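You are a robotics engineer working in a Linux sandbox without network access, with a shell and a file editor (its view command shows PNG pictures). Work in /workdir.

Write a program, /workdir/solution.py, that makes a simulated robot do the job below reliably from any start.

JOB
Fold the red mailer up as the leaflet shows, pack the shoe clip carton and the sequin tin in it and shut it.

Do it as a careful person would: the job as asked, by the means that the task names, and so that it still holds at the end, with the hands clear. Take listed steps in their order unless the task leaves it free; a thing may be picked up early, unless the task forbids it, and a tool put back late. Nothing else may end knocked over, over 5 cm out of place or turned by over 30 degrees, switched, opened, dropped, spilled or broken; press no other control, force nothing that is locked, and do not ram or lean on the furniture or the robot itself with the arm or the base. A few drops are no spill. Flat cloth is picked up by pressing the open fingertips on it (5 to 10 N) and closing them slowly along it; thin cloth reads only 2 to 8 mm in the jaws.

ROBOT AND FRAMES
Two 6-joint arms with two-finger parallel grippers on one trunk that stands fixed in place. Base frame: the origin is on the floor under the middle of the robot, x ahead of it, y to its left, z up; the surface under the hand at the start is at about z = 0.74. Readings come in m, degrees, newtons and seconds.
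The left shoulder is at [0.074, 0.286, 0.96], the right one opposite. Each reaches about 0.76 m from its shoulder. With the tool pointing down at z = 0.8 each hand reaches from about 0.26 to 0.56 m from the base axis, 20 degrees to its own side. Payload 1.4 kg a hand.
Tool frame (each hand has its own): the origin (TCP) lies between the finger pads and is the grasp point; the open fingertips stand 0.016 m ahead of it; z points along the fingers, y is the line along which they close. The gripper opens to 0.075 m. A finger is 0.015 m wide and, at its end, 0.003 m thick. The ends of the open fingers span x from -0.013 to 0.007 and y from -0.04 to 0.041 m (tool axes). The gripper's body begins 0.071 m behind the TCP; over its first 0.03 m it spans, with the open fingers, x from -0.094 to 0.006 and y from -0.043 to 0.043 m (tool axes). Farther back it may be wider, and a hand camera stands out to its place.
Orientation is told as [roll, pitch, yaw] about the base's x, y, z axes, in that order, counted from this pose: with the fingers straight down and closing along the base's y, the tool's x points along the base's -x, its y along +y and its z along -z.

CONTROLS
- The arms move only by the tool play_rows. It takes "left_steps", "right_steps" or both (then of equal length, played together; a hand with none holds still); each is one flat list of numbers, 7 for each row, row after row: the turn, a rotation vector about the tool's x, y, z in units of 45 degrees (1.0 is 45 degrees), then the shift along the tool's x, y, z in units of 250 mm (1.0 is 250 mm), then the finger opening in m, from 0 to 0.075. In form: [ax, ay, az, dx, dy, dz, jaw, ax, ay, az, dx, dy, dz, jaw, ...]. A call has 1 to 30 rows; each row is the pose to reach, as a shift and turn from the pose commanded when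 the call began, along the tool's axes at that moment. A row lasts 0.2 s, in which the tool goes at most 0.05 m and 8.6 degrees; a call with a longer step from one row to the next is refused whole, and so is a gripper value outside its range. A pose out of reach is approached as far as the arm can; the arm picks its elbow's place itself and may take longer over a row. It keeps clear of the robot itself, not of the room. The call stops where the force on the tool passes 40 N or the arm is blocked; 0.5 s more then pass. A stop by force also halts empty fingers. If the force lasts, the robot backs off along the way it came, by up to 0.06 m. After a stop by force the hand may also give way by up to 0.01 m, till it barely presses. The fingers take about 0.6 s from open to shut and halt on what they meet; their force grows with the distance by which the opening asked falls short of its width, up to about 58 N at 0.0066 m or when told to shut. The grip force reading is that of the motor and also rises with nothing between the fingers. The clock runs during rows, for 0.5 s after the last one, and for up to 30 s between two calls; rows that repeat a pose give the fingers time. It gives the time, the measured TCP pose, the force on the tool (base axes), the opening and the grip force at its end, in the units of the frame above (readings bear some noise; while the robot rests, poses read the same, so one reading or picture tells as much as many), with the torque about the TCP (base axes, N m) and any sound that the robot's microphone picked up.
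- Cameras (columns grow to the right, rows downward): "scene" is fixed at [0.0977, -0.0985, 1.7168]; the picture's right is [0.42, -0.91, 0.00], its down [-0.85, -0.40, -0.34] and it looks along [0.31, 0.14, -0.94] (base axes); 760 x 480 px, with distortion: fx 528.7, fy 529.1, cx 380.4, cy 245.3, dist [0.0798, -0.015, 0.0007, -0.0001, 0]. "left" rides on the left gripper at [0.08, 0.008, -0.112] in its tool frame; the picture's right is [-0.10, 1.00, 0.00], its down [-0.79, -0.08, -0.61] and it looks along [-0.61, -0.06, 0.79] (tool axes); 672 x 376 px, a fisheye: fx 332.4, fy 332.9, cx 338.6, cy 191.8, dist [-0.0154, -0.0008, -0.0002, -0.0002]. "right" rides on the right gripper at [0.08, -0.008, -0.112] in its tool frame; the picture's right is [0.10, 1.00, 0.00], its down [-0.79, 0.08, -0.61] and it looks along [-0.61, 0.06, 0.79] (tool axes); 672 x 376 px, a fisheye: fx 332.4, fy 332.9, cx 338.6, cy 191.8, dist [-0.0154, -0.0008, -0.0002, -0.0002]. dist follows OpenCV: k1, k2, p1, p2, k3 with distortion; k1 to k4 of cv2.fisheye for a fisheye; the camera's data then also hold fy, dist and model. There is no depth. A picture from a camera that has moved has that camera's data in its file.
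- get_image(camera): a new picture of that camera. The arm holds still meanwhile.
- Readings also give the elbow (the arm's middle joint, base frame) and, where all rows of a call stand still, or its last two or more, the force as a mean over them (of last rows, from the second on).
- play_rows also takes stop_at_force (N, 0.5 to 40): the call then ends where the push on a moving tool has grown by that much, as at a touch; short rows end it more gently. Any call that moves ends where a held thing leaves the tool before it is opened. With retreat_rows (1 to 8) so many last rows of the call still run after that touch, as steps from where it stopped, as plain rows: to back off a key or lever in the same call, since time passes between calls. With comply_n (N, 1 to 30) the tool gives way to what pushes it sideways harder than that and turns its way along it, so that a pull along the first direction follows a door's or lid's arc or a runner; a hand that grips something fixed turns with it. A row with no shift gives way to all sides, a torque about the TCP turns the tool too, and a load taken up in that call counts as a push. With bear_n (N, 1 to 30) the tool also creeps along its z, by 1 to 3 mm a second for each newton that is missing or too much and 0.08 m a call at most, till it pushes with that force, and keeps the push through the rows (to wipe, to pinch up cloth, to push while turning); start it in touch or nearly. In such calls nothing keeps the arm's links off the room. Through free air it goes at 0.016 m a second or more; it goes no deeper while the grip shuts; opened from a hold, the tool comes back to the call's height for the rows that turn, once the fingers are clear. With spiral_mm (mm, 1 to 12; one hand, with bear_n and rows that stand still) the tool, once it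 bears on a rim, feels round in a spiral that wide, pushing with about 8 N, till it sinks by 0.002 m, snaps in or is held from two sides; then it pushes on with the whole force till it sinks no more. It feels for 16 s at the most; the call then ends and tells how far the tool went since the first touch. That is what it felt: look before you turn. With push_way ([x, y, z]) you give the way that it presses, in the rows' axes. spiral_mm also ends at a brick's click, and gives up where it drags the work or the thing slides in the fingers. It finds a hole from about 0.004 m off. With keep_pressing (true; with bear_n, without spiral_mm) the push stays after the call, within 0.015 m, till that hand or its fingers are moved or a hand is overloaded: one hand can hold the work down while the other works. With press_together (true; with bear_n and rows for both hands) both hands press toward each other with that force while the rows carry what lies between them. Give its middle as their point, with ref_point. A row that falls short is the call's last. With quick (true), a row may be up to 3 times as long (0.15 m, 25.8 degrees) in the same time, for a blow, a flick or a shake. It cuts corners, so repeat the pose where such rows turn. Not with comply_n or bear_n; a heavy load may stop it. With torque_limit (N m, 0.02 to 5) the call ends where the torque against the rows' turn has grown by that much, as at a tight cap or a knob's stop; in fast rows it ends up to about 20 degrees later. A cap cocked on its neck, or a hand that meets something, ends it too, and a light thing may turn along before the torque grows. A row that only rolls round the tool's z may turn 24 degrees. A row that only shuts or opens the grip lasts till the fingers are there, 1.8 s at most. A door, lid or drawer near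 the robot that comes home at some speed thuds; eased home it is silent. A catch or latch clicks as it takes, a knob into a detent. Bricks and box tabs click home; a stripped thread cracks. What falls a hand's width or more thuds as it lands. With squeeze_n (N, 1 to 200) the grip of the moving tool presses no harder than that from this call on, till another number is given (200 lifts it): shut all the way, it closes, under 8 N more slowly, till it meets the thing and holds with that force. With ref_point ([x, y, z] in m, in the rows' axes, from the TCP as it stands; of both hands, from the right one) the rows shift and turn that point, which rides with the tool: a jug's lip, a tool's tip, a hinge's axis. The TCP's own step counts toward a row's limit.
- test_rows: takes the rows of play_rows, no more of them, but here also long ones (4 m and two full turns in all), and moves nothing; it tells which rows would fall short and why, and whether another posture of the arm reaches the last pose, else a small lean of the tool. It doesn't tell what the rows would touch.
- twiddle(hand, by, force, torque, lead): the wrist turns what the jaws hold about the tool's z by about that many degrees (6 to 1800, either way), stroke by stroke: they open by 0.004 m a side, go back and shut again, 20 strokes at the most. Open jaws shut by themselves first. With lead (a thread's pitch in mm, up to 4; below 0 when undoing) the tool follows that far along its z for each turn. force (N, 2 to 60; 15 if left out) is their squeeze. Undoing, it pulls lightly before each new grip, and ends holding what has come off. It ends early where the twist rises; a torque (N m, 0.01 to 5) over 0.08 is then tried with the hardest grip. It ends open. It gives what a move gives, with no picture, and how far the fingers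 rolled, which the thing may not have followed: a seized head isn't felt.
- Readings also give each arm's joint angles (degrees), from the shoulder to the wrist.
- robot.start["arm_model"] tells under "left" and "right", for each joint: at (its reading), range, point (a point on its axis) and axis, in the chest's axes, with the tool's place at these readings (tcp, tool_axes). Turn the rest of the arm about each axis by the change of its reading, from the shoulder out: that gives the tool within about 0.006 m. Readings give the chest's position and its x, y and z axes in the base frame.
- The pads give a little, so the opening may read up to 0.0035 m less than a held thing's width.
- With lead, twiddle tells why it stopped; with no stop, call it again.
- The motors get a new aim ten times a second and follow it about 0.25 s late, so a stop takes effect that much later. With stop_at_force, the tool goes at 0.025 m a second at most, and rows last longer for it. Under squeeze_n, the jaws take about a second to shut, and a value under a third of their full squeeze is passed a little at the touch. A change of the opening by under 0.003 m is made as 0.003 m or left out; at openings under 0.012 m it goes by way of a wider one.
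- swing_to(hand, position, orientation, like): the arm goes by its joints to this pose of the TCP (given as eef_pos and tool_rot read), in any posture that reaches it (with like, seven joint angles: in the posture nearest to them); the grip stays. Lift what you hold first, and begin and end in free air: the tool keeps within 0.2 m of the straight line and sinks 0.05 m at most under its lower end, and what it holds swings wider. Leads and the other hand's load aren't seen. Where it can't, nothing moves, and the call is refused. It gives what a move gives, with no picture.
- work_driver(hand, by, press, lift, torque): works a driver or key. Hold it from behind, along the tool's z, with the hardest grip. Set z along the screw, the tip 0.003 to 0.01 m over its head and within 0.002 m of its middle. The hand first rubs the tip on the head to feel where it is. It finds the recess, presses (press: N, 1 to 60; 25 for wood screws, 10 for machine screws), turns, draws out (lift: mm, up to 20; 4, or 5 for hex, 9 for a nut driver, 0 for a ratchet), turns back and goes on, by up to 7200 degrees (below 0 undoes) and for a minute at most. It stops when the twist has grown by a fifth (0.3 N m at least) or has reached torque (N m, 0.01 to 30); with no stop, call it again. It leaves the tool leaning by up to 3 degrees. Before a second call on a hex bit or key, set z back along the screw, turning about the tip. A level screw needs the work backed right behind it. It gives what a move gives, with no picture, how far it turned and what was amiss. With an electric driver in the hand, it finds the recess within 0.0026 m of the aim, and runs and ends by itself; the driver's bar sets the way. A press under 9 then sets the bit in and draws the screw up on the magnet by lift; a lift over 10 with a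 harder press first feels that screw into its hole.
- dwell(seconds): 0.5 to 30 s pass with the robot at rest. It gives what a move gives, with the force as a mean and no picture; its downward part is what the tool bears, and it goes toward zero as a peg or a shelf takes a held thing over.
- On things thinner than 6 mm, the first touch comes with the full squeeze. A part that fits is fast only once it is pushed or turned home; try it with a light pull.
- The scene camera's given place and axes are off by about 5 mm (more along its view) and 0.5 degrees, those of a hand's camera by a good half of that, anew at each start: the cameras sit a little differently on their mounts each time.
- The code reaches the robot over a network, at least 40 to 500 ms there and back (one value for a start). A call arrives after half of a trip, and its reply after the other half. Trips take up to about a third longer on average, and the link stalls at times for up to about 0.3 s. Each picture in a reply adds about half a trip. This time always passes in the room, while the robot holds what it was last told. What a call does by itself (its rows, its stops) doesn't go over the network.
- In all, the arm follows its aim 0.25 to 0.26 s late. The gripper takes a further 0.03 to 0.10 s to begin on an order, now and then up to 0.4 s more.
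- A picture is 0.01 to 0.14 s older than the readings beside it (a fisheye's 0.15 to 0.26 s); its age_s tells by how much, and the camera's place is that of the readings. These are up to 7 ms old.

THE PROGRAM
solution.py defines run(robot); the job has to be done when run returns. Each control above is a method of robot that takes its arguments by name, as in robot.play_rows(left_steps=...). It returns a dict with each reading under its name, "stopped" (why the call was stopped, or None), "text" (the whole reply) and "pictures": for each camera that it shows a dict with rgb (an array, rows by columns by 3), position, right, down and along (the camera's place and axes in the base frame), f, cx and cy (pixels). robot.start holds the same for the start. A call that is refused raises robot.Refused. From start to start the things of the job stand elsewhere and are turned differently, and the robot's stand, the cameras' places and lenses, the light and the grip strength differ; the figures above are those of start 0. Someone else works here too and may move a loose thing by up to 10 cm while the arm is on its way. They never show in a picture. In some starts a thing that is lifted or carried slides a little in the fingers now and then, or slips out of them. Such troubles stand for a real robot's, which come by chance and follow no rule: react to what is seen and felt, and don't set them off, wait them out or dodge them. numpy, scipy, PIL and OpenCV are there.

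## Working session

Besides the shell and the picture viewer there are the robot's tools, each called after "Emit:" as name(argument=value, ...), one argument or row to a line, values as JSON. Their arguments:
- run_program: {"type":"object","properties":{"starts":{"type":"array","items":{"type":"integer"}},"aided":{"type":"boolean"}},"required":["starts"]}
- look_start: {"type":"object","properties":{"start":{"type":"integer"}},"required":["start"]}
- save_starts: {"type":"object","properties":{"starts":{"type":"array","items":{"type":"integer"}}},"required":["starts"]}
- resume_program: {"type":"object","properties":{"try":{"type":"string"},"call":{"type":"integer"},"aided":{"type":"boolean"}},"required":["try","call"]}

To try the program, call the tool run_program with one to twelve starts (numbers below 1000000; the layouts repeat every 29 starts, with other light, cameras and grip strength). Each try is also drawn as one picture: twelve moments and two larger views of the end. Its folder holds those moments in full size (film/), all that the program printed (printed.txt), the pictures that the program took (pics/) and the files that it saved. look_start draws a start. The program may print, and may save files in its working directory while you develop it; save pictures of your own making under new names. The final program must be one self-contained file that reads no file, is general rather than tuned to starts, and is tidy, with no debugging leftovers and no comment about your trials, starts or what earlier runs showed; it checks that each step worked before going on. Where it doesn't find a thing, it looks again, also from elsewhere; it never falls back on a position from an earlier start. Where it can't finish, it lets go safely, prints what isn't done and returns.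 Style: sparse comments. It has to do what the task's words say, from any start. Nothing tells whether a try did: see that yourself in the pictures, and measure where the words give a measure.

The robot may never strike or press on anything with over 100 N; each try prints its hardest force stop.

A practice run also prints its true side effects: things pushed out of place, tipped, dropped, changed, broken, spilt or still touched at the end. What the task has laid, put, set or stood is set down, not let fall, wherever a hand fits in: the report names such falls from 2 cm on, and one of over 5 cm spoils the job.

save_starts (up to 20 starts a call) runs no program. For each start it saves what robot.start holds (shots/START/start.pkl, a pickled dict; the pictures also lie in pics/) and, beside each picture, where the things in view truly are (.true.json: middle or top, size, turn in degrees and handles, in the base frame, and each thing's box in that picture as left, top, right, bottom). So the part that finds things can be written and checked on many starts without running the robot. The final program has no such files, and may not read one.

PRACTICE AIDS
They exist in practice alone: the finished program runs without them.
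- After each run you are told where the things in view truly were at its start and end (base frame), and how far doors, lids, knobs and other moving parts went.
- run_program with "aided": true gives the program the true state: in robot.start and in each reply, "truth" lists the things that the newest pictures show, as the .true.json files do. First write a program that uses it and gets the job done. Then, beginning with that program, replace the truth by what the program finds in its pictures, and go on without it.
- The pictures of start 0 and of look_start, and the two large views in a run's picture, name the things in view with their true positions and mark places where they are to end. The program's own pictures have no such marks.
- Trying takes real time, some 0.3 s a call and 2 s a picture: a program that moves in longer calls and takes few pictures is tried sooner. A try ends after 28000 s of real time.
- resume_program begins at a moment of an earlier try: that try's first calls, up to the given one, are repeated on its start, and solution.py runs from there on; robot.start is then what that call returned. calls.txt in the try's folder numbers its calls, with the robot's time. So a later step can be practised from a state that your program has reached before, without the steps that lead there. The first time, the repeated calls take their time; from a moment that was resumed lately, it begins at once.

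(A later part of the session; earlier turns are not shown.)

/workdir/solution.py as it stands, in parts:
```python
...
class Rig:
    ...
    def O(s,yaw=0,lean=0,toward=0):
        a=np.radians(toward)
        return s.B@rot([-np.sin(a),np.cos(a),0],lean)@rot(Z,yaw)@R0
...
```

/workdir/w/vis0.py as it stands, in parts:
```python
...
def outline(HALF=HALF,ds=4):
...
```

```bash
cd /workdir; mkdir -p src; cat > src/a_core.py <<'E'
import re

import cv2
import numpy as np
from scipy.ndimage import map_coordinates
from scipy.optimize import least_squares
from scipy.spatial.transform import Rotation

# Lengths are in millimetres throughout, angles in degrees except joint vectors.
X, Y, Z = np.eye(3)
TABLE = 740.0
DOWN = np.diag([-1.0, 1.0, -1.0])
TIP = np.array([0.0, 0.0, 16.0])
JOINTS = [0, 1, 3, 4, 5, 6]
STIFFNESS = np.array([80e3, 80e3, 80e3, 20e3, 10e3, 10e3])
OPEN = 75.0


class Failed(Exception):
    pass


def spin(axis, angle):
    x, y, z = axis
    c, s = np.cos(angle), np.sin(angle)
    k = 1 - c
    return np.array([[c + x * x * k, x * y * k - z * s, x * z * k + y * s],
                     [x * y * k + z * s, c + y * y * k, y * z * k - x * s],
                     [x * z * k - y * s, y * z * k + x * s, c + z * z * k]])


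def rot(axis, degrees):
    return spin(axis, np.radians(degrees))


def exp(w):
    a = np.linalg.norm(w)
    return spin(np.asarray(w) / a, a) if a > 1e-12 else np.eye(3)


def log(R):
    w = np.array([R[2, 1] - R[1, 2], R[0, 2] - R[2, 0], R[1, 0] - R[0, 1]]) / 2
    s, c = np.linalg.norm(w), (np.trace(R) - 1) / 2
    if c < -0.9:
        return Rotation.from_matrix(R).as_rotvec()
    return w * np.arctan2(s, c) / s if s > 1e-12 else w


def wrap(degrees):
    return (degrees + 180) % 360 - 180


def stance(yaw=0.0, lean=0.0, toward=0.0):
    """Tool axes: fingers down, turned by yaw, the wrist leaning toward a bearing."""
    a = np.radians(toward)
    return rot([-np.sin(a), np.cos(a), 0], lean) @ rot(Z, yaw) @ DOWN


class Arm:
    def __init__(self, start, name):
        model = start['arm_model'][name]
        chest = np.array(start['chest position'])
        self.name, self.side = name, 1 if name == 'left' else -1
        self.zero = np.radians(model['at'])[JOINTS]
        self.limits = np.radians(model['range'])[JOINTS]
        self.points = (np.array(model['point'])[JOINTS] + chest) * 1e3
        axes = np.array(model['axis'])[JOINTS]
        self.axes = axes / np.linalg.norm(axes, axis=1)[:, None]
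        self.tool = Rotation.from_matrix(np.array(model['tool_axes']).T).as_matrix()
        self.tip = (np.array(model['tcp']) + chest) * 1e3 + self.tool @ TIP
        self.offset = np.zeros(6)
        self.mount = np.zeros(6)
        self.nudge = np.zeros(3)
        self.slack = np.radians([0.4, 1.5, 1.0, 0.8, 0.8, 0.7])
        self.lead = np.zeros(6)
        self.read(start)
        self.sent = self.q.copy()
        self.aim = self.pose()
        self.load = np.zeros(3)
        self.jaw = min(self.width, OPEN)

    def read(self, reply):
        n = self.name
        R = Rotation.from_euler('xyz', reply[n + '_tool_rot'], degrees=True).as_matrix() @ DOWN
        p = np.array(reply[n + '_eef_pos']) * 1e3 + R @ TIP
        self.q = self.inverse(p, R, np.radians(reply[n + '_joint angles'])[JOINTS])[0]
        self.width = reply[n + '_width'] * 1e3
        self.force = np.array(reply[n + '_ft_force'])

    def forward(self, q):
        R, t = np.eye(3), np.zeros(3)
        axes, points = np.empty((6, 3)), np.empty((6, 3))
        for i in range(6):
            axes[i], points[i] = R @ self.axes[i], R @ self.points[i] + t
            R = R @ spin(self.axes[i], q[i] - self.zero[i])
            t = points[i] - R @ self.points[i]
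        return R @ self.tip + t, R @ self.tool, axes, points

    def jacobian(self, q):
        p, _, axes, points = self.forward(q)
        return np.cross(axes, p - points).T

    def inverse(self, p, R, q, margin=-0.05, shift=0.0):
        for _ in range(40):
            at, turn, axes, points = self.forward(q + shift)
            miss = np.r_[p - at, 100 * log(R @ turn.T)]
            if miss @ miss < 1e-4:
                break
            J = np.vstack([np.cross(axes, at - points).T, 100 * axes.T])
            low, high = self.limits[:, 0] + margin, self.limits[:, 1] - margin
            pull = J.T @ miss
            J[:, ((q <= low) & (pull < 0)) | ((q >= high) & (pull > 0))] = 0
            step = np.linalg.solve(J.T @ J + 10 * np.eye(6), J.T @ miss)
            if np.abs(step).max() < 1e-5:
                break
            q = np.clip(q + step * min(1, 0.4 / np.abs(step).max()), low, high)
        return q, np.linalg.norm(miss)

    def pose(self, q=None):
        """Where the fingertips truly are."""
        p, R = self.forward((self.q if q is None else q) + self.offset)[:2]
        return p + self.nudge, R

    def solve(self, p, R, q):
        return self.inverse(p - self.nudge, R, q, 0.045, self.offset)


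class To:
    """A waypoint of the fingertips; what is left out stays. load is a push in newtons."""

    def __init__(self, p=None, R=None, jaw=None, load=None, step=None):
        self.p, self.R, self.jaw, self.load, self.step = p, R, jaw, load, step


class Rig:
    def __init__(self, robot):
        self.robot = robot
        self.left, self.right = self.arms = [Arm(robot.start, n) for n in ('left', 'right')]
        self.reply = robot.start
        self.heard = ''

    def note(self, reply):
        self.reply = reply
        for arm in self.arms:
            arm.read(reply)
        self.heard += ' '.join(l for l in reply['text'].split('\n') if re.search('click|thud|crack|sound', l))

    def wait(self, seconds=0.5):
        self.note(self.robot.dwell(seconds=seconds))

    def anchor(self, arm):
        """Make the commanded pose known again, in free air."""
        p, R = arm.forward(arm.q)[:2]
        self.note(self.robot.swing_to(
            hand=arm.name, position=((p - R @ TIP) / 1e3).tolist(),
            orientation=Rotation.from_matrix(R @ DOWN).as_euler('xyz', degrees=True).tolist()))
        arm.sent = arm.inverse(p, R, arm.q)[0]
        arm.lead, arm.load, arm.aim = np.zeros(6), np.zeros(3), arm.pose()

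    def sample(self, paths, step):
        last = {arm: (*arm.aim, arm.jaw, arm.load) for arm in paths}
        rows = {arm: [] for arm in paths}
        for i in range(max(map(len, paths.values()))):
            goal, count = {}, 1
            for arm, path in paths.items():
                w = path[i] if i < len(path) else To()
                goal[arm] = [old if new is None else new
                             for old, new in zip(last[arm], (w.p, w.R, w.jaw, w.load))]
                pace = w.step or step
                far = np.linalg.norm(goal[arm][0] - last[arm][0]) / pace
                turn = np.degrees(np.linalg.norm(log(last[arm][1].T @ goal[arm][1]))) / min(7, pace / 2.5)
                count = max(count, int(np.ceil(max(far, turn) - 0.05)))
            for arm in paths:
                (p, R, _, load), (p1, R1, jaw, load1) = last[arm], goal[arm]
                w = log(R.T @ R1)
                rows[arm] += [(p + (p1 - p) * f, R @ exp(w * f), jaw, load + (np.array(load1) - load) * f)
                              for f in np.arange(1, count + 1) / count]
            last = goal
        return rows

    def move(self, paths, step=30.0, hold=0, **options):
        """Play the waypoints, leading each joint by its friction's dead band."""
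        rows = self.sample(paths, step)
        wanted, plan = {}, {arm: [] for arm in paths}
        for arm in paths:
            q, wanted[arm] = arm.q, []
            for p, R, _, _ in rows[arm]:
                q, miss = arm.solve(p, R, q)
                wanted[arm].append(q)
            arm.miss = miss
        at = {arm: arm.q if not arm.load.any() else arm.solve(*arm.aim, arm.q)[0] for arm in paths}
        begin = dict(at)
        jaw = {arm: arm.jaw for arm in paths}
        push = {arm: arm.jacobian(arm.q).T @ arm.load / STIFFNESS for arm in paths}
        for k in range(len(rows[arm])):
            reverse = False
            for arm in paths:
                change = wanted[arm][k] - at[arm]
                lead = np.where(np.abs(change) > 0.002, np.sign(change), arm.lead)
                reverse |= bool(np.any((lead != arm.lead)[:3] & (np.abs(change)[:3] > 0.005)))
                arm.lead = lead
            if reverse and step < 15:
                for arm in paths:
                    plan[arm].append((at[arm] + arm.lead * arm.slack + push[arm], jaw[arm]))
            for arm in paths:
                q = wanted[arm][k]
                at[arm] = np.where(np.abs(q - at[arm]) > 0.002, q, at[arm])
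                jaw[arm], push[arm] = rows[arm][k][2], arm.jacobian(q).T @ rows[arm][k][3] / STIFFNESS
                plan[arm].append((at[arm] + arm.lead * arm.slack + push[arm], jaw[arm]))
        for arm in paths:
            plan[arm] += plan[arm][-1:] * hold
            p, R, arm.jaw, arm.load = rows[arm][-1]
            arm.aim, arm.wanted, arm.travel = (p, R), wanted[arm][-1], wanted[arm][-1] - begin[arm]
        return self.play(plan, options)

    def play(self, plan, options):
        poses = {arm: [(arm.sent, arm.jaw)] for arm in plan}
        for k in range(len(next(iter(plan.values())))):
            parts = 1
            for arm in plan:
                (p, R), (p1, R1) = (arm.forward(q)[:2] for q in (poses[arm][-1][0], plan[arm][k][0]))
                parts = max(parts, np.linalg.norm(p1 - p - (R1 - R) @ TIP) / 48,
                            np.degrees(np.linalg.norm(log(R.T @ R1))) / 8.3)
            parts = int(np.ceil(parts))
            for arm in plan:
                q, (q1, jaw) = poses[arm][-1][0], plan[arm][k]
                q1 = np.clip(q1, arm.limits[:, 0] + 0.005, arm.limits[:, 1] - 0.005)
                poses[arm] += [(q + (q1 - q) * (i + 1) / parts, jaw) for i in range(parts)]
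        for first in range(1, len(poses[arm]), 30):
            steps = {}
            for arm in plan:
                p0, R0 = arm.forward(arm.sent)[:2]
                steps[arm.name + '_steps'] = flat = []
                for arm.sent, jaw in poses[arm][first:first + 30]:
                    p, R = arm.forward(arm.sent)[:2]
                    shift = R0.T @ (p - p0 - (R - R0) @ TIP)
                    flat += np.r_[np.degrees(log(R0.T @ R)) / 45, shift / 250, jaw / 1e3].tolist()
            self.note(self.robot.play_rows(**steps, **options))
            if self.reply['stopped']:
                print('stopped:', self.reply['stopped'])
                for arm in plan:
                    arm.sent, arm.aim = arm.q.copy(), arm.pose()
                    arm.lead, arm.load = np.zeros(6), np.zeros(3)
                return False
        return True

    def learn(self, arm):
        """After a move through free air: adapt the dead bands to what was left over."""
        sure = (np.abs(arm.travel) > 0.03) & (np.sign(arm.travel) == arm.lead)
        seen = np.clip((arm.sent - arm.q) * arm.lead, 0.002, 0.045)
        arm.slack = np.where(sure, arm.slack + 0.3 * (seen - arm.slack), arm.slack)

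    def photo(self, arm=None):
        name = arm.name if arm else 'scene'
        self.reply = self.robot.get_image(camera=name)
        return View(self.reply['pictures'][name], arm)
E
cat > src/b_vis.py <<'E'


MOUNT = {'left': ([80.1, 7.8, -111.6], [-28.45, -31.37, 91.77]),
         'right': ([79.9, -7.8, -111.6], [-30.57, -27.72, 81.09])}
APEX = np.array([[6.0, -39.6, -0.2], [6.0, 39.6, -0.2]])


def camera_on(arm, p, R, mount):
    place, turn = MOUNT[arm.name]
    return p + R @ (place - TIP + mount[:3]), R @ exp(mount[3:]) @ exp(np.radians(turn))


class View:
    def __init__(self, picture, arm=None):
        self.data, self.arm = picture, arm
        self.rgb = picture['rgb']
        if arm:
            self.q, self.width = arm.q.copy(), arm.width
            self.c, self.C = camera_on(arm, *arm.pose(), arm.mount)
        else:
            self.c = np.array(picture['position']) * 1e3
            self.C = Rotation.from_matrix(
                np.array([picture['right'], picture['down'], picture['along']]).T).as_matrix()

    def lens(self, q):
        d = self.data
        k = d['dist']
        if d['model'] == 'fisheye':
            r = np.hypot(q[..., 0], q[..., 1]) + 1e-12
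            t = np.arctan2(r, q[..., 2])
            t2 = t * t
            s = t * (1 + t2 * (k[0] + t2 * (k[1] + t2 * (k[2] + t2 * k[3])))) / r
            x, y = q[..., 0] * s, q[..., 1] * s
        else:
            z = np.maximum(q[..., 2], 1.0)
            a, b = q[..., 0] / z, q[..., 1] / z
            r2 = np.minimum(a * a + b * b, 2.0)
            s = 1 + r2 * (k[0] + r2 * (k[1] + r2 * k[4]))
            x = a * s + 2 * k[2] * a * b + k[3] * (r2 + 2 * a * a)
            y = b * s + k[2] * (r2 + 2 * b * b) + 2 * k[3] * a * b
        return np.stack([d['f'] * x + d['cx'], d['fy'] * y + d['cy']], -1)

    def project(self, points):
        return self.lens((points - self.c) @ self.C)

    def fingertips(self):
        """Pixels of the two open fingertips, or None."""
        c, C = camera_on(self.arm, np.zeros(3), np.eye(3), np.zeros(6))
        found = []
        for x, y in np.round(self.lens((APEX - c) @ C)).astype(int):
            patch = cv2.resize(self.rgb[y - 28:y + 32, x - 28:x + 28].max(2).astype(np.float32),
                               None, fx=4, fy=4, interpolation=cv2.INTER_CUBIC)
            dark, light = np.percentile(patch[-40:], 8), np.percentile(patch[:60], 25)
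            labels = cv2.connectedComponents((patch < (dark + light) / 2).astype(np.uint8))[1]
            ys, xs = np.nonzero(labels == np.bincount(labels[-1], minlength=2)[1:].argmax() + 1)
            if light - dark < 40 or not len(ys):
                return None
            span = xs[ys == ys.min() + 8]
            if ys.min() < 4 or not 0 < len(span) < 50:
                return None
            found.append([x - 28.5 + (span.mean() + 0.5) / 4, y - 28.5 + ys.min() / 4])
        return np.array(found)


CARD = 2.7
RIM = [[(-110, 11), (-110, 85)], [(-108, 88), (-106.7, 108), (-92, 132)], [(-92, 132.2), (-58, 132.2)],
       [(-55.9, 127), (-54.9, 92)], [(-52.4, 92), (-52.4, 147)], [(-47.8, 150), (-45.8, 211.4), (-11, 211.4)],
       [(11, 211.4), (45.9, 211.4), (47.9, 150)], [(52.4, 147), (52.4, 92)], [(54.6, 92), (55.6, 127)],
       [(58, 132.2), (92, 132.2)], [(92, 132), (106.7, 108), (108, 88)],
       [(138, 116.8), (160, 126.5), (186, 126.5), (202, 80)], [(212, 72.3), (245, 72), (257, 65.3), (263, 52), (262.7, 0)]]


def blank_rim():
    points, normals = [], []
    for line in RIM:
        for a, b in zip(np.array(line[:-1], float), np.array(line[1:], float)):
            length = np.linalg.norm(b - a)
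            count = max(1, int(length / 4))
            for f in (np.arange(count) + 0.5) / count:
                points.append([*(a + (b - a) * f), CARD])
                normals.append([(a[1] - b[1]) / length, (b[0] - a[0]) / length, 0])
    return [np.r_[v, v * [1, -1, 1]] for v in map(np.array, (points, normals))]


def frame(place):
    return np.array([place[0], place[1], TABLE]), rot(Z, place[2])


def fit_camera(view, place, widths=(40, 40, 30, 30, 20, 20, 10, 10, 5, 5, 3, 3)):
    """The camera's pose in the flat blank's frame, from the blank's outline."""
    image = view.rgb.astype(np.float32)
    red, light = np.clip(image[..., 0] - 1.6 * image[..., 1], 0, None), image.max(2)
    P, N = blank_rim()
    o, B = frame(place)
    c, C = B.T @ (view.c - o), B.T @ view.C
    for width in widths:
        uv = view.lens((P - c) @ C)
        t = view.lens((P + np.cross(Z, N) - c) @ C) - uv
        n = t[:, ::-1] * [1, -1] / np.linalg.norm(t, axis=1)[:, None]
        n *= np.sign(((view.lens((P + N - c) @ C) - uv) * n).sum(1))[:, None]
        s = np.arange(-width - 2, width + 2.1, 0.5)
        at = (uv[:, None] + s[:, None] * n[:, None])[..., ::-1].transpose(2, 0, 1)
        f = map_coordinates(red, at, order=1, cval=np.nan)
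        fall = np.nan_to_num(f[:, :-4] - f[:, 4:])
        fall[:, :-6] *= map_coordinates(light, at, order=1)[:, 10:] > 80
        k, i = (fall * (1 - 0.3 * np.abs(s[2:-2]) / width)).argmax(1), np.arange(len(P))
        ok = (fall[i, k] > 20) & (k > 0) & (k < fall.shape[1] - 1)
        if ok.sum() < 30:
            return None
        k = np.clip(k, 1, fall.shape[1] - 2)
        a, b, e = fall[i, k - 1], fall[i, k], fall[i, k + 1]
        d = (s[2:-2][k] + 0.5 * np.clip(0.5 * (a - e) / (a - 2 * b + e - 1e-9), -1, 1))[ok]
        J = np.array([((view.lens((P - c - v[:3]) @ exp(v[3:] / 200) @ C) - uv) * n).sum(1) * 10
                      for v in np.eye(6) / 10]).T[ok]
        x = np.zeros(6)
        for _ in range(6):
            w = 1 / (1 + ((d - J @ x) / max(0.7, width / 5)) ** 2)
            info = J.T @ (J * w[:, None])
            x = np.linalg.solve(info + np.eye(6) * width / 300, J.T @ (w * d))
        c, C = c + x[:3], exp(x[3:] / 200) @ C
    return c, C, info, int((np.abs(d - J @ x) < 1.2).sum())


def calibrate(arms, shots, places):
    """Joint offsets, camera mounts and the blank's places from hand-camera shots of the flat blank."""
    def misses(x):
        out = [(x[24:27] - places[0]) / [6, 6, 1.5]]
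        for i, arm in enumerate(arms):
            offset, mount = np.radians(x[12 * i:12 * i + 6]), np.r_[x[12 * i + 6:12 * i + 9],
                                                                  np.radians(x[12 * i + 9:12 * i + 12])]
            out.append(x[12 * i:12 * i + 12] / [0.8, 3, 4, 5, 2, 2.5, 3, 3, 3, 0.35, 0.35, 0.35])
            for view, (c, C, info, _), tips, k in shots:
                if view.arm is not arm:
                    continue
                o, B = frame(x[24 + 3 * k:27 + 3 * k])
                p, R = arm.forward(view.q + offset)[:2]
                c1, C1 = camera_on(arm, p, R, mount)
                turn = B @ C @ C1.T
                out += [(o + B @ c + turn @ (p - c1) - p) / 1.3, np.degrees(log(turn)) / 0.3]
                if tips is not None:
                    out.append((view.lens((p + APEX @ R.T - c1) @ C1) - tips).ravel() / 0.7)
        return np.concatenate(out)

    x = least_squares(misses, np.r_[np.zeros(24), np.ravel(places)], loss='soft_l1', f_scale=2).x
    for i, arm in enumerate(arms):
        arm.offset = np.radians(x[12 * i:12 * i + 6])
        arm.mount = np.r_[x[12 * i + 6:12 * i + 9], np.radians(x[12 * i + 9:12 * i + 12])]
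        arm.nudge = np.zeros(3)
        arm.aim = arm.pose()
    return list(x[24:].reshape(-1, 3))
E
cat > src/x_dev.py <<'E'


import pickle, os, sys, time
np.set_printoptions(precision=1, suppress=True, linewidth=220)
def ab(n): return ''.join(w[0] for w in n.replace('red mailer ','').split())
class Spy:
    def __init__(s,robot):
        s._r=robot; s.start=robot.start; s.Refused=robot.Refused; s.truth={}; s.fresh=[]; s.n=0; s.clock=0; s.take(robot.start)
    def take(s,r):
        s.clock=r.get('clock',s.clock)
        if 'truth' in r:
            for t in r['truth']: s.truth[t['name']]=t
            s.fresh=[t['name'] for t in r['truth']]
        return r
    def __getattr__(s,k):
        def f(**a):
            s.n+=1; return s.take(getattr(s._r,k)(**a))
        return f
    def place(s):
        m=s.truth['red mailer']; return np.array([m['centre'][0]*1e3,m['centre'][1]*1e3,m['yaw']+90])
    def angles(s):
        if 'red mailer' not in s.truth: return ''
        m=s.truth['red mailer']
        return ' '.join('%s=%.0f'%(ab(n),s.truth[n]['now']) for n in sorted(s.fresh) if 'now' in s.truth[n] and abs(s.truth[n]['now'])>.5)+' box%s z%.0f t%s'%(s.place(),m['centre'][2]*1e3-740,m.get('tilt'))
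def show(g,place,tag,*arms):
    o,B=frame(place); t='#%d %.0fs %s'%(g.robot.n,g.robot.clock,tag)
    for a in arms: t+=' |%s aim%s err%s'%(a.name[0],(B.T@(a.aim[0]-o)).round(0),B.T@(a.pose()[0]-a.aim[0]))
    print(t,'|',g.robot.angles(),g.heard); g.heard=''
E
cat > w/e4.py <<'E'
def setup(robot):
    robot=Spy(robot); g=Rig(robot); L,R=g.arms; place=robot.place(); o,B=frame(place)
    P=lambda u,v,z:o+B@np.array([u,v,z],float); O=lambda *a:B@stance(*a)
    for a in g.arms: g.anchor(a)
    shots=[]
    for u,v,z,yaw,lean,tw in((20,130,120,0,10,90),(60,120,90,-30,25,110),(-20,110,70,30,20,60)):
        g.move({a:[To(P(u,a.side*v,z+10),O(a.side*yaw,lean,a.side*tw),OPEN),To(P(u,a.side*v,z),step=5)] for a in g.arms},hold=1)
        for a in g.arms:
            g.learn(a); v_=g.photo(a); f=fit_camera(v_,place); shots.append((v_,f,v_.fingertips(),0))
        show(g,place,'look',L,R)
    est=calibrate(g.arms,shots,[place])[0]
    print(est-place,[(np.degrees(a.offset),a.mount[:3],np.degrees(a.slack)) for a in g.arms])
    return g,est
def refine(g,a,place):
    v=g.photo(a); f=fit_camera(v,place,(15,10,5,5,3,3))
    if f is None: return
    o,B=frame(place); p,R=a.pose(); d=o+B@f[0]+B@f[1]@v.C.T@(p-v.c)-p
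    print('   vision says',a.name,B.T@d,f[3]); return d
def run(robot):
    g,place=setup(robot); L,R=g.arms; o,B=frame(place)
    P=lambda u,v,z:o+B@np.array([u,v,z],float); O=lambda *a:B@stance(*a)
    g.move({L:[To(P(0,20,30),O(0,15,90),0),To(P(0,20,10),step=5)],R:[To(P(25,-228,30),O(0,30,-90),0),To(P(25,-228,10),step=5)]},hold=1); show(g,place,'above',L,R)
    for a in g.arms: refine(g,a,place)
    g.move({L:[To(P(0,20,2.7)),To(load=-8*Z)],R:[To(P(25,-228,0)),To(load=-2*Z)]},4,hold=1); show(g,place,'down',L,R)
    for a in (L,R): refine(g,a,place)
    g.move({R:[To(P(25,-211,0)),To(load=B@[0,2,-2])]},4); show(g,place,'in',R)
    g.move({R:[To(load=B@[0,3,0])]},4); show(g,place,'push',R)
    refine(g,R,place)
    for t in (3,6,12,20,30,45,60,75,90,105,120,135):
        r=122 if t<7 else 110 if t<25 else 100
        g.move({R:[To(P(25,-88-r*np.cos(np.radians(t)),r*np.sin(np.radians(t))),load=B@[0,3*(t<10),0])]},5); show(g,place,'up%d'%t,R)
        if t in(12,60): g.photo(R)
    g.move({R:[To(P(25,-200,100))]}); show(g,place,'back',R)
    g.wait(3); show(g,place,'later',R)
    g.photo(R); g.photo(); show(g,place,'later',R)
E
cat src/a_core.py src/b_vis.py src/x_dev.py w/e4.py > solution.py
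```

```text
(no output)
```

Emit:
run_program(
  starts=[27],
  aided=true,
)

```text
start 27: the program ran to its end; ended at 49 s after 38 calls; force stops 0; side effects: mailer is still touched; picture: runs/007_start27/film.png
truly, at the start (base frame, m): red mailer middle [0.446, -0.019, 0.741], turned -91.0 degrees; shoe clip carton middle [0.442, -0.406, 0.748], turned -102.0 degrees; red mailer inside top [0.45, -0.02, 0.743], turned -91.0 degrees; sequin tin middle [0.474, 0.296, 0.748], turned -107.0 degrees; red mailer right front ear middle [0.365, -0.126, 0.741], turned to -0.0 degrees (shut 90.0, open 0.0); red mailer right wall top middle [0.444, -0.17, 0.741], turned to -0.0 degrees (shut 90.0, open 0.0); red mailer right inner wall middle [0.444, -0.202, 0.741], turned to -0.0 degrees (shut 90.0, open 0.0); red mailer right outer wall middle [0.445, -0.137, 0.741], turned to -0.0 degrees (shut 90.0, open 0.0); red mailer front wall middle [0.365, -0.018, 0.741], turned to 0.0 degrees (shut 90.0, open 0.0); red mailer right back ear middle [0.524, -0.128, 0.741], turned to 0.0 degrees (shut 90.0, open 0.0); red mailer back wall middle [0.527, -0.02, 0.741], turned to -0.0 degrees (shut 90.0, open 0.0); red mailer right lid wing middle [0.605, -0.12, 0.741], turned to 0.0 degrees (shut 90.0, open 0.0); red mailer left front ear middle [0.368, 0.089, 0.741], turned to -0.0 degrees (shut 90.0, open 0.0); red mailer left outer wall middle [0.447, 0.099, 0.741], turned to -0.0 degrees (shut 90.0, open 0.0); red mailer lid middle [0.606, -0.021, 0.741], turned to -0.0 degrees (shut 90.0, open 0.0); red mailer left back ear middle [0.527, 0.087, 0.741], turned to 0.0 degrees (shut 90.0, open 0.0)
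truly, at the end (base frame, m): red mailer middle [0.446, -0.019, 0.741], turned -91.0 degrees; shoe clip carton middle [0.442, -0.406, 0.748], turned -102.0 degrees; red mailer inside top [0.45, -0.019, 0.743], turned -91.0 degrees; sequin tin middle [0.474, 0.296, 0.748], turned -107.0 degrees; red mailer front wall middle [0.365, -0.018, 0.742], turned to 0.1 degrees (shut 90.0, open 0.0); red mailer back wall middle [0.527, -0.02, 0.741], turned to 0.0 degrees (shut 90.0, open 0.0); red mailer left outer wall middle [0.448, 0.099, 0.742], turned to 0.2 degrees (shut 90.0, open 0.0); red mailer left front ear middle [0.368, 0.089, 0.742], turned to 0.0 degrees (shut 90.0, open 0.0); red mailer left back ear middle [0.527, 0.087, 0.741], turned to 0.0 degrees (shut 90.0, open 0.0); red mailer right inner wall middle [0.444, -0.202, 0.742], turned to -0.0 degrees (shut 90.0, open 0.0); red mailer left wall top middle [0.448, 0.132, 0.742], turned to -0.0 degrees (shut 90.0, open 0.0); red mailer right wall top middle [0.444, -0.17, 0.742], turned to -0.0 degrees (shut 90.0, open 0.0); red mailer right outer wall middle [0.445, -0.137, 0.742], turned to 0.0 degrees (shut 90.0, open 0.0); red mailer right front ear middle [0.365, -0.126, 0.742], turned to 0.0 degrees (shut 90.0, open 0.0); red mailer right back ear middle [0.524, -0.128, 0.742], turned to 0.0 degrees (shut 90.0, open 0.0); red mailer left inner wall middle [0.448, 0.164, 0.742], turned to -0.0 degrees (shut 90.0, open 0.0)
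truly, parts that move: red mailer right front ear turns from 90 (shut) to 0 (open) degrees: -0 at the start, -0 to -0 on the way, 0 at the end; red mailer right wall top turns from 90 (shut) to 0 (open) degrees: -0 at the start, -0 to -0 on the way, -0 at the end; red mailer right inner wall turns from 90 (shut) to 0 (open) degrees: -0 at the start, -0 to -0 on the way, -0 at the end; red mailer right outer wall turns from 90 (shut) to 0 (open) degrees: -0 at the start, -0 to 0.1 on the way, 0 at the end; red mailer front wall turns from 90 (shut) to 0 (open) degrees: 0 at the start, 0 to 0.1 on the way, 0.1 at the end; red mailer right back ear turns from 90 (shut) to 0 (open) degrees: 0 at the start, 0 to 0 on the way, 0 at the end; red mailer back wall turns from 90 (shut) to 0 (open) degrees: -0 at the start, -0 to -0 on the way, 0 at the end; red mailer right lid wing turns from 90 (shut) to 0 (open) degrees: 0 at the start, 0 to 0 on the way, 0 at the end
 |  box[446. -19.  -1.] z1 t0 
#8 9s look |l aim[ 60. 120.  90.] err[-0.9  2.3 -2.8] |r aim[  60. -120.   90.] err[-2.1  1.5 -1.8] |  box[446. -19.  -1.] z1 t0 
#11 13s look |l aim[-20. 110.  70.] err[-2.2 -0.1 -2.5] |r aim[ -20. -110.   70.] err[-0.5  0.1 -2.1] |  box[446. -19.  -1.] z1 t0 
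[-0.9 -0.5  0. ] [(array([-0.5, -1.2,  1.9, -1.8, -1.3, -2.9]), array([ 2.5, -0.3, -3.8]), array([0.3, 1.6, 0.7, 0.8, 1. , 0.6])), (array([-0.7,  0.9, -1.4,  1.8, -1.3, -0.8]), array([-0.1,  0.6, -1.2]), array([0.4, 1.3, 1. , 0.8, 1. , 0.7]))]
#12 17s above |l aim[ 0. 20. 10.] err[-0.7 -1.5 -0.3] |r aim[  25. -228.   10.] err[-3.1 -2.5 -0.8] |  box[446. -19.  -1.] z1 t0 
   vision says left [ 0.7  2.5 -3.2] 188
   vision says right [2.3 0.4 0.7] 260
#15 19s down |l aim[ 0. 20.  3.] err[0.8 1.1 0.7] |r aim[  25. -228.    0.] err[-0.4 -0.6 -1.1] |  box[446. -19.  -1.] z1 t0 
   vision says left [ 0.   0.2 -1.2] 181
   vision says right [ 1.9 -0.3  1. ] 264
#18 22s in |r aim[  25. -211.    0.] err[-0.7  0.7  0.1] |  box[446. -19.  -1.] z1 t0 
#19 22s push |r aim[  25. -211.    0.] err[-0.2  1.4  0.6] |  box[446. -19.  -1.] z1 t0 
   vision says right [ 1.4 -1.7 -0.7] 225
#21 24s up3 |r aim[  25. -210.    6.] err[-1.8  0.5 -5.1] |  box[446. -19.  -1.] z1 t0 
#22 25s up6 |r aim[  25. -209.   13.] err[-4.7 13.1 -2.4] |  box[446. -19.  -1.] z1 t0 
#23 26s up12 |r aim[  25. -196.   23.] err[-5.7  4.9 -4.3] |  box[446. -19.  -1.] z1 t0 
#25 28s up20 |r aim[  25. -191.   38.] err[-0.6 -1.6 -5.4] |  box[446. -19.  -1.] z1 t0 
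#26 29s up30 |r aim[  25. -175.   50.] err[-2.  -2.1 -6.9] |  box[446. -19.  -1.] z1 t0 
#27 31s up45 |r aim[  25. -159.   71.] err[-1.4 -1.5 -5.1] |  box[446. -19.  -1.] z1 t0 
#28 33s up60 |r aim[  25. -138.   87.] err[-1.5 -0.1 -3.7] |  box[446. -19.  -1.] z1 t0 
#30 35s up75 |r aim[  25. -114.   97.] err[-1.   0.8 -2.6] |  box[446. -19.  -1.] z1 t0 
#31 37s up90 |r aim[ 25. -88. 100.] err[-1.4 -0.4 -0.6] |  box[446. -19.  -1.] z1 t0 
#32 39s up105 |r aim[ 25. -62.  97.] err[-1.  -0.2  0.2] |  box[446. -19.  -1.] z1 t0 
#33 41s up120 |r aim[ 25. -38.  87.] err[-0.7 -0.9  0.7] |  box[446. -19.  -1.] z1 t0 
#34 42s up135 |r aim[ 25. -17.  71.] err[-1.6 -0.9  0.4] |  box[446. -19.  -1.] z1 t0 
#35 45s back |r aim[  25. -200.  100.] err[ 1.1 -3.4 -4.6] |  box[446. -19.  -1.] z1 t0 
#36 48s later |r aim[  25. -200.  100.] err[ 1.3 -2.9 -2.2] |  box[446. -19.  -1.] z1 t0 
#38 48s later |r aim[  25. -200.  100.] err[ 1.3 -2.9 -2.2] |  box[446. -19.  -1.] z1 t0
```

```bash
cd /workdir; python3 - <<'E'
s=open('w/e4.py').read()
open('w/setup.py','w').write(s[:s.index('def run')].replace("    print('   vision says',a.name,B.T@d,f[3]); return d","    return d").replace("        show(g,place,'look',L,R)\n",""))
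E
cat > w/e5.py <<'E'
def run(robot):
    g,place=setup(robot); L,R=g.arms; o,B=frame(place)
    P=lambda u,v,z:o+B@np.array([u,v,z],float); O=lambda *a:B@stance(*a)
    g.move({L:[To(P(0,30,30),O(0,15,90),0),To(P(0,30,10),step=5),To(P(0,30,2.7),step=4),To(load=-12*Z)]},hold=1)
    for name,st,off,F in(('lean10',O(0,10,-90),2,6),('lean0',O(0,0,-90),2,6),('xface',O(90,0,-90),6,6),('xface10',O(90,10,-90),6,6)):
        g.move({R:[To(P(25,-228,30),st,0),To(P(25,-225,10),step=5),To(P(25,-225,0),step=4),To(load=-2*Z)]},hold=1)
        g.move({R:[To(P(25,-211.5-off,0)),To(load=B@[0,F,-2])]},4); show(g,place,name+' in',R)
        g.photo(R)
        for z in (3,7,12,20):
            g.move({R:[To(P(25,-211.5-off+z/5,z),load=B@[0,F*(1-z/30),0])]},3); show(g,place,'up',R)
        g.photo(R)
        if g.robot.truth['red mailer right outer wall']['now']>3: break
        g.move({R:[To(load=0*Z)]})
    for t in (20,30,45,60,75,90,105,120,135):
        r=115 if t<25 else 100
        g.move({R:[To(P(25,-88-r*np.cos(np.radians(t)),r*np.sin(np.radians(t))),load=0*Z)]},5); show(g,place,'up%d'%t,R)
    g.move({R:[To(P(25,-200,100))]}); show(g,place,'back',R)
    g.wait(3)
    g.photo(R); g.photo(); show(g,place,'later',R)
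E
cat src/a_core.py src/b_vis.py src/x_dev.py w/setup.py w/e5.py > solution.py
```

```text
(no output)
```

Emit:
run_program(
  starts=[27],
  aided=true,
)

```text
start 27: the program ran to its end; ended at 59 s after 42 calls; force stops 0; side effects: mailer is still touched; picture: runs/008_start27/film.png
truly, at the start (base frame, m): red mailer middle [0.446, -0.019, 0.741], turned -91.0 degrees; shoe clip carton middle [0.442, -0.406, 0.748], turned -102.0 degrees; red mailer inside top [0.45, -0.02, 0.743], turned -91.0 degrees; sequin tin middle [0.474, 0.296, 0.748], turned -107.0 degrees; red mailer right front ear middle [0.365, -0.126, 0.741], turned to -0.0 degrees (shut 90.0, open 0.0); red mailer right wall top middle [0.444, -0.17, 0.741], turned to -0.0 degrees (shut 90.0, open 0.0); red mailer right inner wall middle [0.444, -0.202, 0.741], turned to -0.0 degrees (shut 90.0, open 0.0); red mailer right outer wall middle [0.445, -0.137, 0.741], turned to -0.0 degrees (shut 90.0, open 0.0); red mailer front wall middle [0.365, -0.018, 0.741], turned to 0.0 degrees (shut 90.0, open 0.0); red mailer right back ear middle [0.524, -0.128, 0.741], turned to 0.0 degrees (shut 90.0, open 0.0); red mailer back wall middle [0.527, -0.02, 0.741], turned to -0.0 degrees (shut 90.0, open 0.0); red mailer right lid wing middle [0.605, -0.12, 0.741], turned to 0.0 degrees (shut 90.0, open 0.0); red mailer left front ear middle [0.368, 0.089, 0.741], turned to -0.0 degrees (shut 90.0, open 0.0); red mailer left outer wall middle [0.447, 0.099, 0.741], turned to -0.0 degrees (shut 90.0, open 0.0); red mailer lid middle [0.606, -0.021, 0.741], turned to -0.0 degrees (shut 90.0, open 0.0); red mailer left back ear middle [0.527, 0.087, 0.741], turned to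 0.0 degrees (shut 90.0, open 0.0)
truly, at the end (base frame, m): red mailer middle [0.446, -0.019, 0.741], turned -91.0 degrees; shoe clip carton middle [0.442, -0.406, 0.748], turned -102.0 degrees; red mailer inside top [0.45, -0.019, 0.743], turned -91.0 degrees; sequin tin middle [0.474, 0.296, 0.748], turned -107.0 degrees; red mailer left outer wall middle [0.447, 0.099, 0.742], turned to 0.4 degrees (shut 90.0, open 0.0); red mailer front wall middle [0.365, -0.018, 0.742], turned to 0.1 degrees (shut 90.0, open 0.0); red mailer back wall middle [0.527, -0.02, 0.741], turned to 0.0 degrees (shut 90.0, open 0.0); red mailer right inner wall middle [0.444, -0.156, 0.817], turned to 1.4 degrees (shut 90.0, open 0.0); red mailer left front ear middle [0.368, 0.09, 0.742], turned to 0.0 degrees (shut 90.0, open 0.0); red mailer left back ear middle [0.527, 0.088, 0.742], turned to 0.0 degrees (shut 90.0, open 0.0); red mailer right wall top middle [0.444, -0.151, 0.785], turned to 35.9 degrees (shut 90.0, open 0.0); red mailer left wall top middle [0.448, 0.132, 0.742], turned to -0.0 degrees (shut 90.0, open 0.0); red mailer right outer wall middle [0.445, -0.129, 0.762], turned to 43.1 degrees (shut 90.0, open 0.0); red mailer left inner wall middle [0.448, 0.164, 0.742], turned to -0.0 degrees (shut 90.0, open 0.0); red mailer right front ear middle [0.365, -0.125, 0.742], turned to 0.0 degrees (shut 90.0, open 0.0); red mailer right back ear middle [0.524, -0.127, 0.742], turned to 0.0 degrees (shut 90.0, open 0.0)
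truly, parts that move: red mailer right front ear turns from 90 (shut) to 0 (open) degrees: -0 at the start, -0 to -0 on the way, 0 at the end; red mailer right wall top turns from 90 (shut) to 0 (open) degrees: -0 at the start, -0.2 to 58.2 on the way, 35.9 at the end; red mailer right inner wall turns from 90 (shut) to 0 (open) degrees: -0 at the start, -0.1 to 14.8 on the way, 1.4 at the end; red mailer right outer wall turns from 90 (shut) to 0 (open) degrees: -0 at the start, -0 to 89.4 on the way, 43.1 at the end; red mailer front wall turns from 90 (shut) to 0 (open) degrees: 0 at the start, 0 to 0.1 on the way, 0.1 at the end; red mailer right back ear turns from 90 (shut) to 0 (open) degrees: 0 at the start, 0 to 0 on the way, 0 at the end; red mailer back wall turns from 90 (shut) to 0 (open) degrees: -0 at the start, -0 to -0 on the way, 0 at the end; red mailer right lid wing turns from 90 (shut) to 0 (open) degrees: 0 at the start, 0 to 0 on the way, 0 at the end
[-0.9 -0.3  0. ] [(array([-0.5, -1.1,  1.9, -1.7, -1.4, -3. ]), array([ 2.5, -0.4, -3.7]), array([0.3, 1.5, 0.9, 0.9, 0.9, 0.5])), (array([-0.6,  0.9, -1.3,  1.8, -1.3, -0.8]), array([-0.3,  0.7, -1.3]), array([0.4, 1.4, 1. , 0.8, 0.9, 0.6]))]
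#14 22s lean10 in |r aim[  25. -214.    0.] err[-1.6  4.6 -1.1] |  box[446. -19.  -1.] z1 t0 
#16 24s up |r aim[  25. -213.    3.] err[-1.4  3.8 -1.9] |  box[446. -19.  -1.] z1 t0 
#17 25s up |r aim[  25. -212.    7.] err[-1.4  2.7 -4.9] | row=1 box[446. -19.  -1.] z1 t0 
#18 26s up |r aim[  25. -211.   12.] err[-1.4  2.2 -5.5] | row=2 rwt=1 box[446. -19.  -1.] z1 t0 
#19 27s up |r aim[  25. -210.   20.] err[-1.4  4.1 -5. ] | riw=1 rwt=1 box[446. -19.  -1.] z1 t0 
#23 32s lean0 in |r aim[  25. -214.    0.] err[-3.5  4.4 -1.2] | riw=1 rwt=1 box[446. -19.  -1.] z1 t0 
#25 34s up |r aim[  25. -213.    3.] err[-2.7  3.5 -2.3] | riw=1 rwt=1 box[446. -19.  -1.] z1 t0 
#26 35s up |r aim[  25. -212.    7.] err[-3.2  2.8 -4.3] | riw=1 row=1 rwt=1 box[446. -19.  -1.] z1 t0 
#27 36s up |r aim[  25. -211.   12.] err[-3.2  1.6 -4.9] | riw=1 row=2 rwt=2 box[446. -19.  -1.] z1 t0 
#28 37s up |r aim[  25. -210.   20.] err[-3.5  0.6 -4.8] | riw=2 row=5 rwt=3 box[446. -19.  -1.] z1 t0 
#30 39s up20 |r aim[  25. -196.   39.] err[-3.7 -9.4 -6.9] | riw=5 row=10 rwt=6 box[446. -19.  -1.] z1 t0 
#31 40s up30 |r aim[  25. -175.   50.] err[ -3.8 -20.4  -3.4] | riw=14 row=10 rwt=15 box[446. -19.  -1.] z1 t0 
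#32 42s up45 |r aim[  25. -159.   71.] err[ -3.3 -12.   -0.9] | riw=15 row=12 rwt=42 box[446. -19.  -1.] z1 t0 
#33 44s up60 |r aim[  25. -138.   87.] err[-3.8 -8.8 -1.4] | riw=14 row=23 rwt=50 box[446. -19.  -1.] z1 t0 
#34 46s up75 |r aim[  25. -114.   97.] err[-2.6 -7.7  0.9] | riw=13 row=37 rwt=53 box[446. -19.  -1.] z1 t0 
#35 48s up90 |r aim[ 25. -88. 100.] err[-1.6 -5.4  2. ] | riw=12 row=52 rwt=56 box[446. -19.  -1.] z1 t0 
#36 50s up105 |r aim[ 25. -62.  97.] err[ 0.4 -4.4  2.6] | riw=11 row=68 rwt=58 box[446. -19.  -1.] z1 t0 
#37 52s up120 |r aim[ 25. -38.  87.] err[ 0.2 -0.6  2.9] | riw=10 row=85 rwt=58 box[446. -19.  -1.] z1 t0 
#38 53s up135 |r aim[ 25. -17.  71.] err[ -0.4 -15.   15.9] | riw=10 row=89 rwt=58 box[446. -19.  -1.] z1 t0 
#39 55s back |r aim[  25. -200.  100.] err[ -0.7 -13.9   4.6] | riw=1 row=43 rwt=36 box[446. -19.  -1.] z1 t0 
#42 58s later |r aim[  25. -200.  100.] err[ -0.4 -15.5   4.3] | riw=1 row=43 rwt=36 box[446. -19.  -1.] z1 t0
```

```bash
cd /workdir; python3 - <<'E'
s=open('src/a_core.py').read()
s=s.replace("""self.heard += ' '.join(l for l in reply['text'].split('\\n') if re.search('click|thud|crack|sound', l))""","""self.heard += ' '.join(l for l in reply['text'].split('\\n') if not re.match('clock|left_|right_|chest|(left|right) joints allow', l))""")
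open('src/a_core.py','w').write(s)
E
cat > w/e6.py <<'E'
def run(robot):
    g,place=setup(robot); L,R=g.arms; o,B=frame(place)
    P=lambda u,v,z:o+B@np.array([u,v,z],float); O=lambda *a:B@stance(*a)
    g.move({L:[To(P(20,95,30),O(0,30,80),0),To(P(20,95,10),step=5),To(P(20,95,2.7),step=4),To(load=-14*Z)],
        R:[To(P(-125,-25,30),O(90,0,180),0),To(P(-125,-25,10),step=5),To(P(-125,-25,0),step=4),To(load=-2*Z)]},hold=1)
    g.move({R:[To(P(-112,-25,0)),To(load=B@[5,0,-2])]},4); show(g,place,'in',R); g.photo(R)
    for z in (5,10,16):
        g.move({R:[To(P(-112+z/5,-25,z),load=B@[5*(1-z/30),0,0])]},3); show(g,place,'up',R)
    def arc(t,r=48):
        t=np.radians(t); return P(-51.5-r*np.cos(t)-3*np.sin(t),-25,1.3+r*np.sin(t)-3*np.cos(t))
    g.move({R:[To(arc(30,57),O(90,10,180),load=0*Z)]},4); show(g,place,'30',R); g.photo(R)
    g.move({R:[To(P(-120,-25,15))]},10); show(g,place,'rest',R)
    last=20
    for t in (60,90,90,120,140,160):
        g.move({R:[To(arc(a),O(90,max(0,30-a/3),180)) for a in range(last,t+1,10)]},8); show(g,place,'to%d'%t,R)
        if t==90: g.wait(5); show(g,place,'held',R)
        last=int(t/30)*10
        g.move({R:[To(arc(a),O(90,max(0,30-a/3),180)) for a in range(t,last-1,-10)]},15); show(g,place,'rest',R)
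    g.wait(10); show(g,place,'later',R)
    g.photo(R); g.photo(); show(g,place,'later',R)
E
cat src/a_core.py src/b_vis.py src/x_dev.py w/setup.py w/e6.py > solution.py
```

```text
(no output)
```

Emit:
run_program(
  starts=[27],
  aided=true,
)

```text
start 27: the program ran to its end; ended at 83 s after 37 calls; force stops 0; side effects: mailer left side is still touched; picture: runs/009_start27/film.png
truly, at the start (base frame, m): red mailer middle [0.446, -0.019, 0.741], turned -91.0 degrees; shoe clip carton middle [0.442, -0.406, 0.748], turned -102.0 degrees; red mailer inside top [0.45, -0.02, 0.743], turned -91.0 degrees; sequin tin middle [0.474, 0.296, 0.748], turned -107.0 degrees; red mailer right front ear middle [0.365, -0.126, 0.741], turned to -0.0 degrees (shut 90.0, open 0.0); red mailer right wall top middle [0.444, -0.17, 0.741], turned to -0.0 degrees (shut 90.0, open 0.0); red mailer right inner wall middle [0.444, -0.202, 0.741], turned to -0.0 degrees (shut 90.0, open 0.0); red mailer right outer wall middle [0.445, -0.137, 0.741], turned to -0.0 degrees (shut 90.0, open 0.0); red mailer front wall middle [0.365, -0.018, 0.741], turned to 0.0 degrees (shut 90.0, open 0.0); red mailer right back ear middle [0.524, -0.128, 0.741], turned to 0.0 degrees (shut 90.0, open 0.0); red mailer back wall middle [0.527, -0.02, 0.741], turned to -0.0 degrees (shut 90.0, open 0.0); red mailer right lid wing middle [0.605, -0.12, 0.741], turned to 0.0 degrees (shut 90.0, open 0.0); red mailer left front ear middle [0.368, 0.089, 0.741], turned to -0.0 degrees (shut 90.0, open 0.0); red mailer left outer wall middle [0.447, 0.099, 0.741], turned to -0.0 degrees (shut 90.0, open 0.0); red mailer lid middle [0.606, -0.021, 0.741], turned to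 -0.0 degrees (shut 90.0, open 0.0); red mailer left back ear middle [0.527, 0.087, 0.741], turned to 0.0 degrees (shut 90.0, open 0.0)
truly, at the end (base frame, m): red mailer middle [0.45, -0.02, 0.742], turned -88.0 degrees; shoe clip carton middle [0.442, -0.406, 0.748], turned -102.0 degrees; red mailer inside top [0.454, -0.02, 0.743], turned -88.0 degrees; sequin tin middle [0.474, 0.296, 0.748], turned -107.0 degrees; red mailer left outer wall middle [0.447, 0.097, 0.741], turned to 0.1 degrees (shut 90.0, open 0.0); red mailer front wall middle [0.369, -0.023, 0.742], turned to 1.1 degrees (shut 90.0, open 0.0); red mailer left wall top middle [0.446, 0.13, 0.741], turned to 0.1 degrees (shut 90.0, open 0.0); red mailer left back ear middle [0.527, 0.089, 0.742], turned to 1.2 degrees (shut 90.0, open 0.0); red mailer left inner wall middle [0.445, 0.162, 0.742], turned to -0.0 degrees (shut 90.0, open 0.0); red mailer right front ear middle [0.373, -0.13, 0.742], turned to 0.0 degrees (shut 90.0, open 0.0); red mailer left front ear middle [0.368, 0.085, 0.742], turned to 1.2 degrees (shut 90.0, open 0.0); red mailer back wall middle [0.531, -0.018, 0.742], turned to 0.0 degrees (shut 90.0, open 0.0); red mailer right outer wall middle [0.453, -0.138, 0.742], turned to -0.0 degrees (shut 90.0, open 0.0); red mailer left lid wing middle [0.608, 0.082, 0.742], turned to 1.3 degrees (shut 90.0, open 0.0); red mailer right wall top middle [0.454, -0.171, 0.742], turned to -0.0 degrees (shut 90.0, open 0.0); red mailer lid middle [0.61, -0.016, 0.742], turned to -0.0 degrees (shut 90.0, open 0.0)
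truly, parts that move: red mailer right front ear turns from 90 (shut) to 0 (open) degrees: -0 at the start, -0 to -0 on the way, 0 at the end; red mailer right wall top turns from 90 (shut) to 0 (open) degrees: -0 at the start, -0 to -0 on the way, -0 at the end; red mailer right inner wall turns from 90 (shut) to 0 (open) degrees: -0 at the start, -0 to -0 on the way, -0 at the end; red mailer right outer wall turns from 90 (shut) to 0 (open) degrees: -0 at the start, -0 to -0 on the way, -0 at the end; red mailer front wall turns from 90 (shut) to 0 (open) degrees: 0 at the start, 0 to 2.5 on the way, 1.1 at the end; red mailer right back ear turns from 90 (shut) to 0 (open) degrees: 0 at the start, 0 to 0 on the way, -0 at the end; red mailer back wall turns from 90 (shut) to 0 (open) degrees: -0 at the start, -0 to 0.1 on the way, 0 at the end; red mailer right lid wing turns from 90 (shut) to 0 (open) degrees: 0 at the start, 0 to 0 on the way, 0 at the end
rray([0.3, 1.5, 1. , 0.8, 1. , 0.5])), (array([-0.7,  0.9, -1.5,  1.9, -1.3, -0.9]), array([-0.2,  0.7, -1.2]), array([0.4, 1.3, 1.1, 0.9, 0.9, 0.7]))]
#13 22s in |r aim[-112.  -25.    0.] err[  4.8 -11.    2. ] |  box[449. -20.   1.] z1 t0 
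#15 23s up |r aim[-111.  -25.    5.] err[  5.2 -11.2  -0.4] |  box[450. -20.   1.] z2 t0 
#16 24s up |r aim[-110.  -25.   10.] err[  4.2 -11.1  -2.3] | fw=2 lbe=1 lfe=1 llw=1 low=1 box[450. -20.   1.] z3 t1 
#17 25s up |r aim[-109.  -25.   16.] err[  3.1 -10.9  -5. ] | fw=2 lbe=2 lfe=2 llw=2 low=2 box[450. -20.   2.] z5 t2 
#18 27s 30 |r aim[-102.  -25.   27.] err[-3.5 -3.8 -4.7] | fw=1 lbe=1 lfe=1 llw=1 box[450. -21.   2.] z2 t0 
#20 29s rest |r aim[-120.  -25.   15.] err[-3.7 -5.2 -4.2] | fw=1 lbe=1 lfe=1 llw=1 box[450. -21.   2.] z2 t0 
#21 32s to60 |r aim[-78. -25.  41.] err[7.5 5.3 1.9] | fw=1 lbe=1 lfe=1 llw=1 box[450. -21.   2.] z2 t0 
#22 33s rest |r aim[-98. -25.  15.] err[-8.1 -8.1 -6.2] | fw=1 lbe=1 lfe=1 llw=1 box[450. -21.   2.] z2 t0 
#23 36s to90 |r aim[-54. -25.  49.] err[6.7 4.  0.5] | fw=1 lbe=1 lfe=1 llw=1 box[450. -20.   2.] z2 t0 
#24 42s held |r aim[-54. -25.  49.] err[1.4 0.8 0.6] | fw=1 lbe=1 lfe=1 llw=1 box[450. -20.   2.] z2 t0 
#25 44s rest |r aim[-95. -25.  23.] err[-5.8 -4.6 -4.9] | fw=1 lbe=1 lfe=1 llw=1 box[450. -20.   2.] z2 t0 
#26 46s to90 |r aim[-54. -25.  49.] err[5.7 3.8 1.5] | fw=1 lbe=1 lfe=1 llw=1 box[450. -20.   2.] z2 t0 
#27 52s held |r aim[-54. -25.  49.] err[0.4 1.  1.7] | fw=1 lbe=1 lfe=1 llw=1 box[450. -20.   2.] z2 t0 
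#28 54s rest |r aim[-95. -25.  23.] err[-8.6 -7.4 -4.5] | fw=1 lbe=1 lfe=1 llw=1 box[450. -20.   2.] z2 t0 
#29 57s to120 |r aim[-30. -25.  44.] err[0.7 0.7 1.1] | fw=1 lbe=1 lfe=1 llw=1 box[450. -20.   2.] z2 t0 
#30 59s rest |r aim[-90. -25.  30.] err[-8.5 -7.7 -6.5] | fw=1 lbe=1 lfe=1 llw=1 box[450. -20.   2.] z2 t0 
#31 62s to140 |r aim[-17. -25.  34.] err[0.2 1.2 2.2] | fw=1 lbe=1 lfe=1 llw=1 box[450. -20.   2.] z2 t0 
#32 65s rest |r aim[-90. -25.  30.] err[-11.   -7.2  -6.5] | fw=1 lbe=1 lfe=1 llw=1 box[450. -20.   2.] z2 t0 
#33 69s to160 |r aim[ -7. -25.  21.] err[1.3 3.3 1. ] | fw=1 lbe=1 lfe=1 llw=1 box[450. -20.   2.] z2 t0 
#34 72s rest |r aim[-85. -25.  36.] err[-9.3 -6.5 -6.7] | fw=1 lbe=1 lfe=1 llw=1 box[450. -20.   2.] z2 t0 
#35 83s later |r aim[-85. -25.  36.] err[-4.4 -3.1 -5.2] | fw=1 lbe=1 lfe=1 llw=1 box[450. -20.   2.] z2 t0 
#37 83s later |r aim[-85. -25.  36.] err[-4.4 -3.1 -5.2] | fw=1 lbe=1 lfe=1 llw=1 box[450. -20.   2.] z2 t0
```

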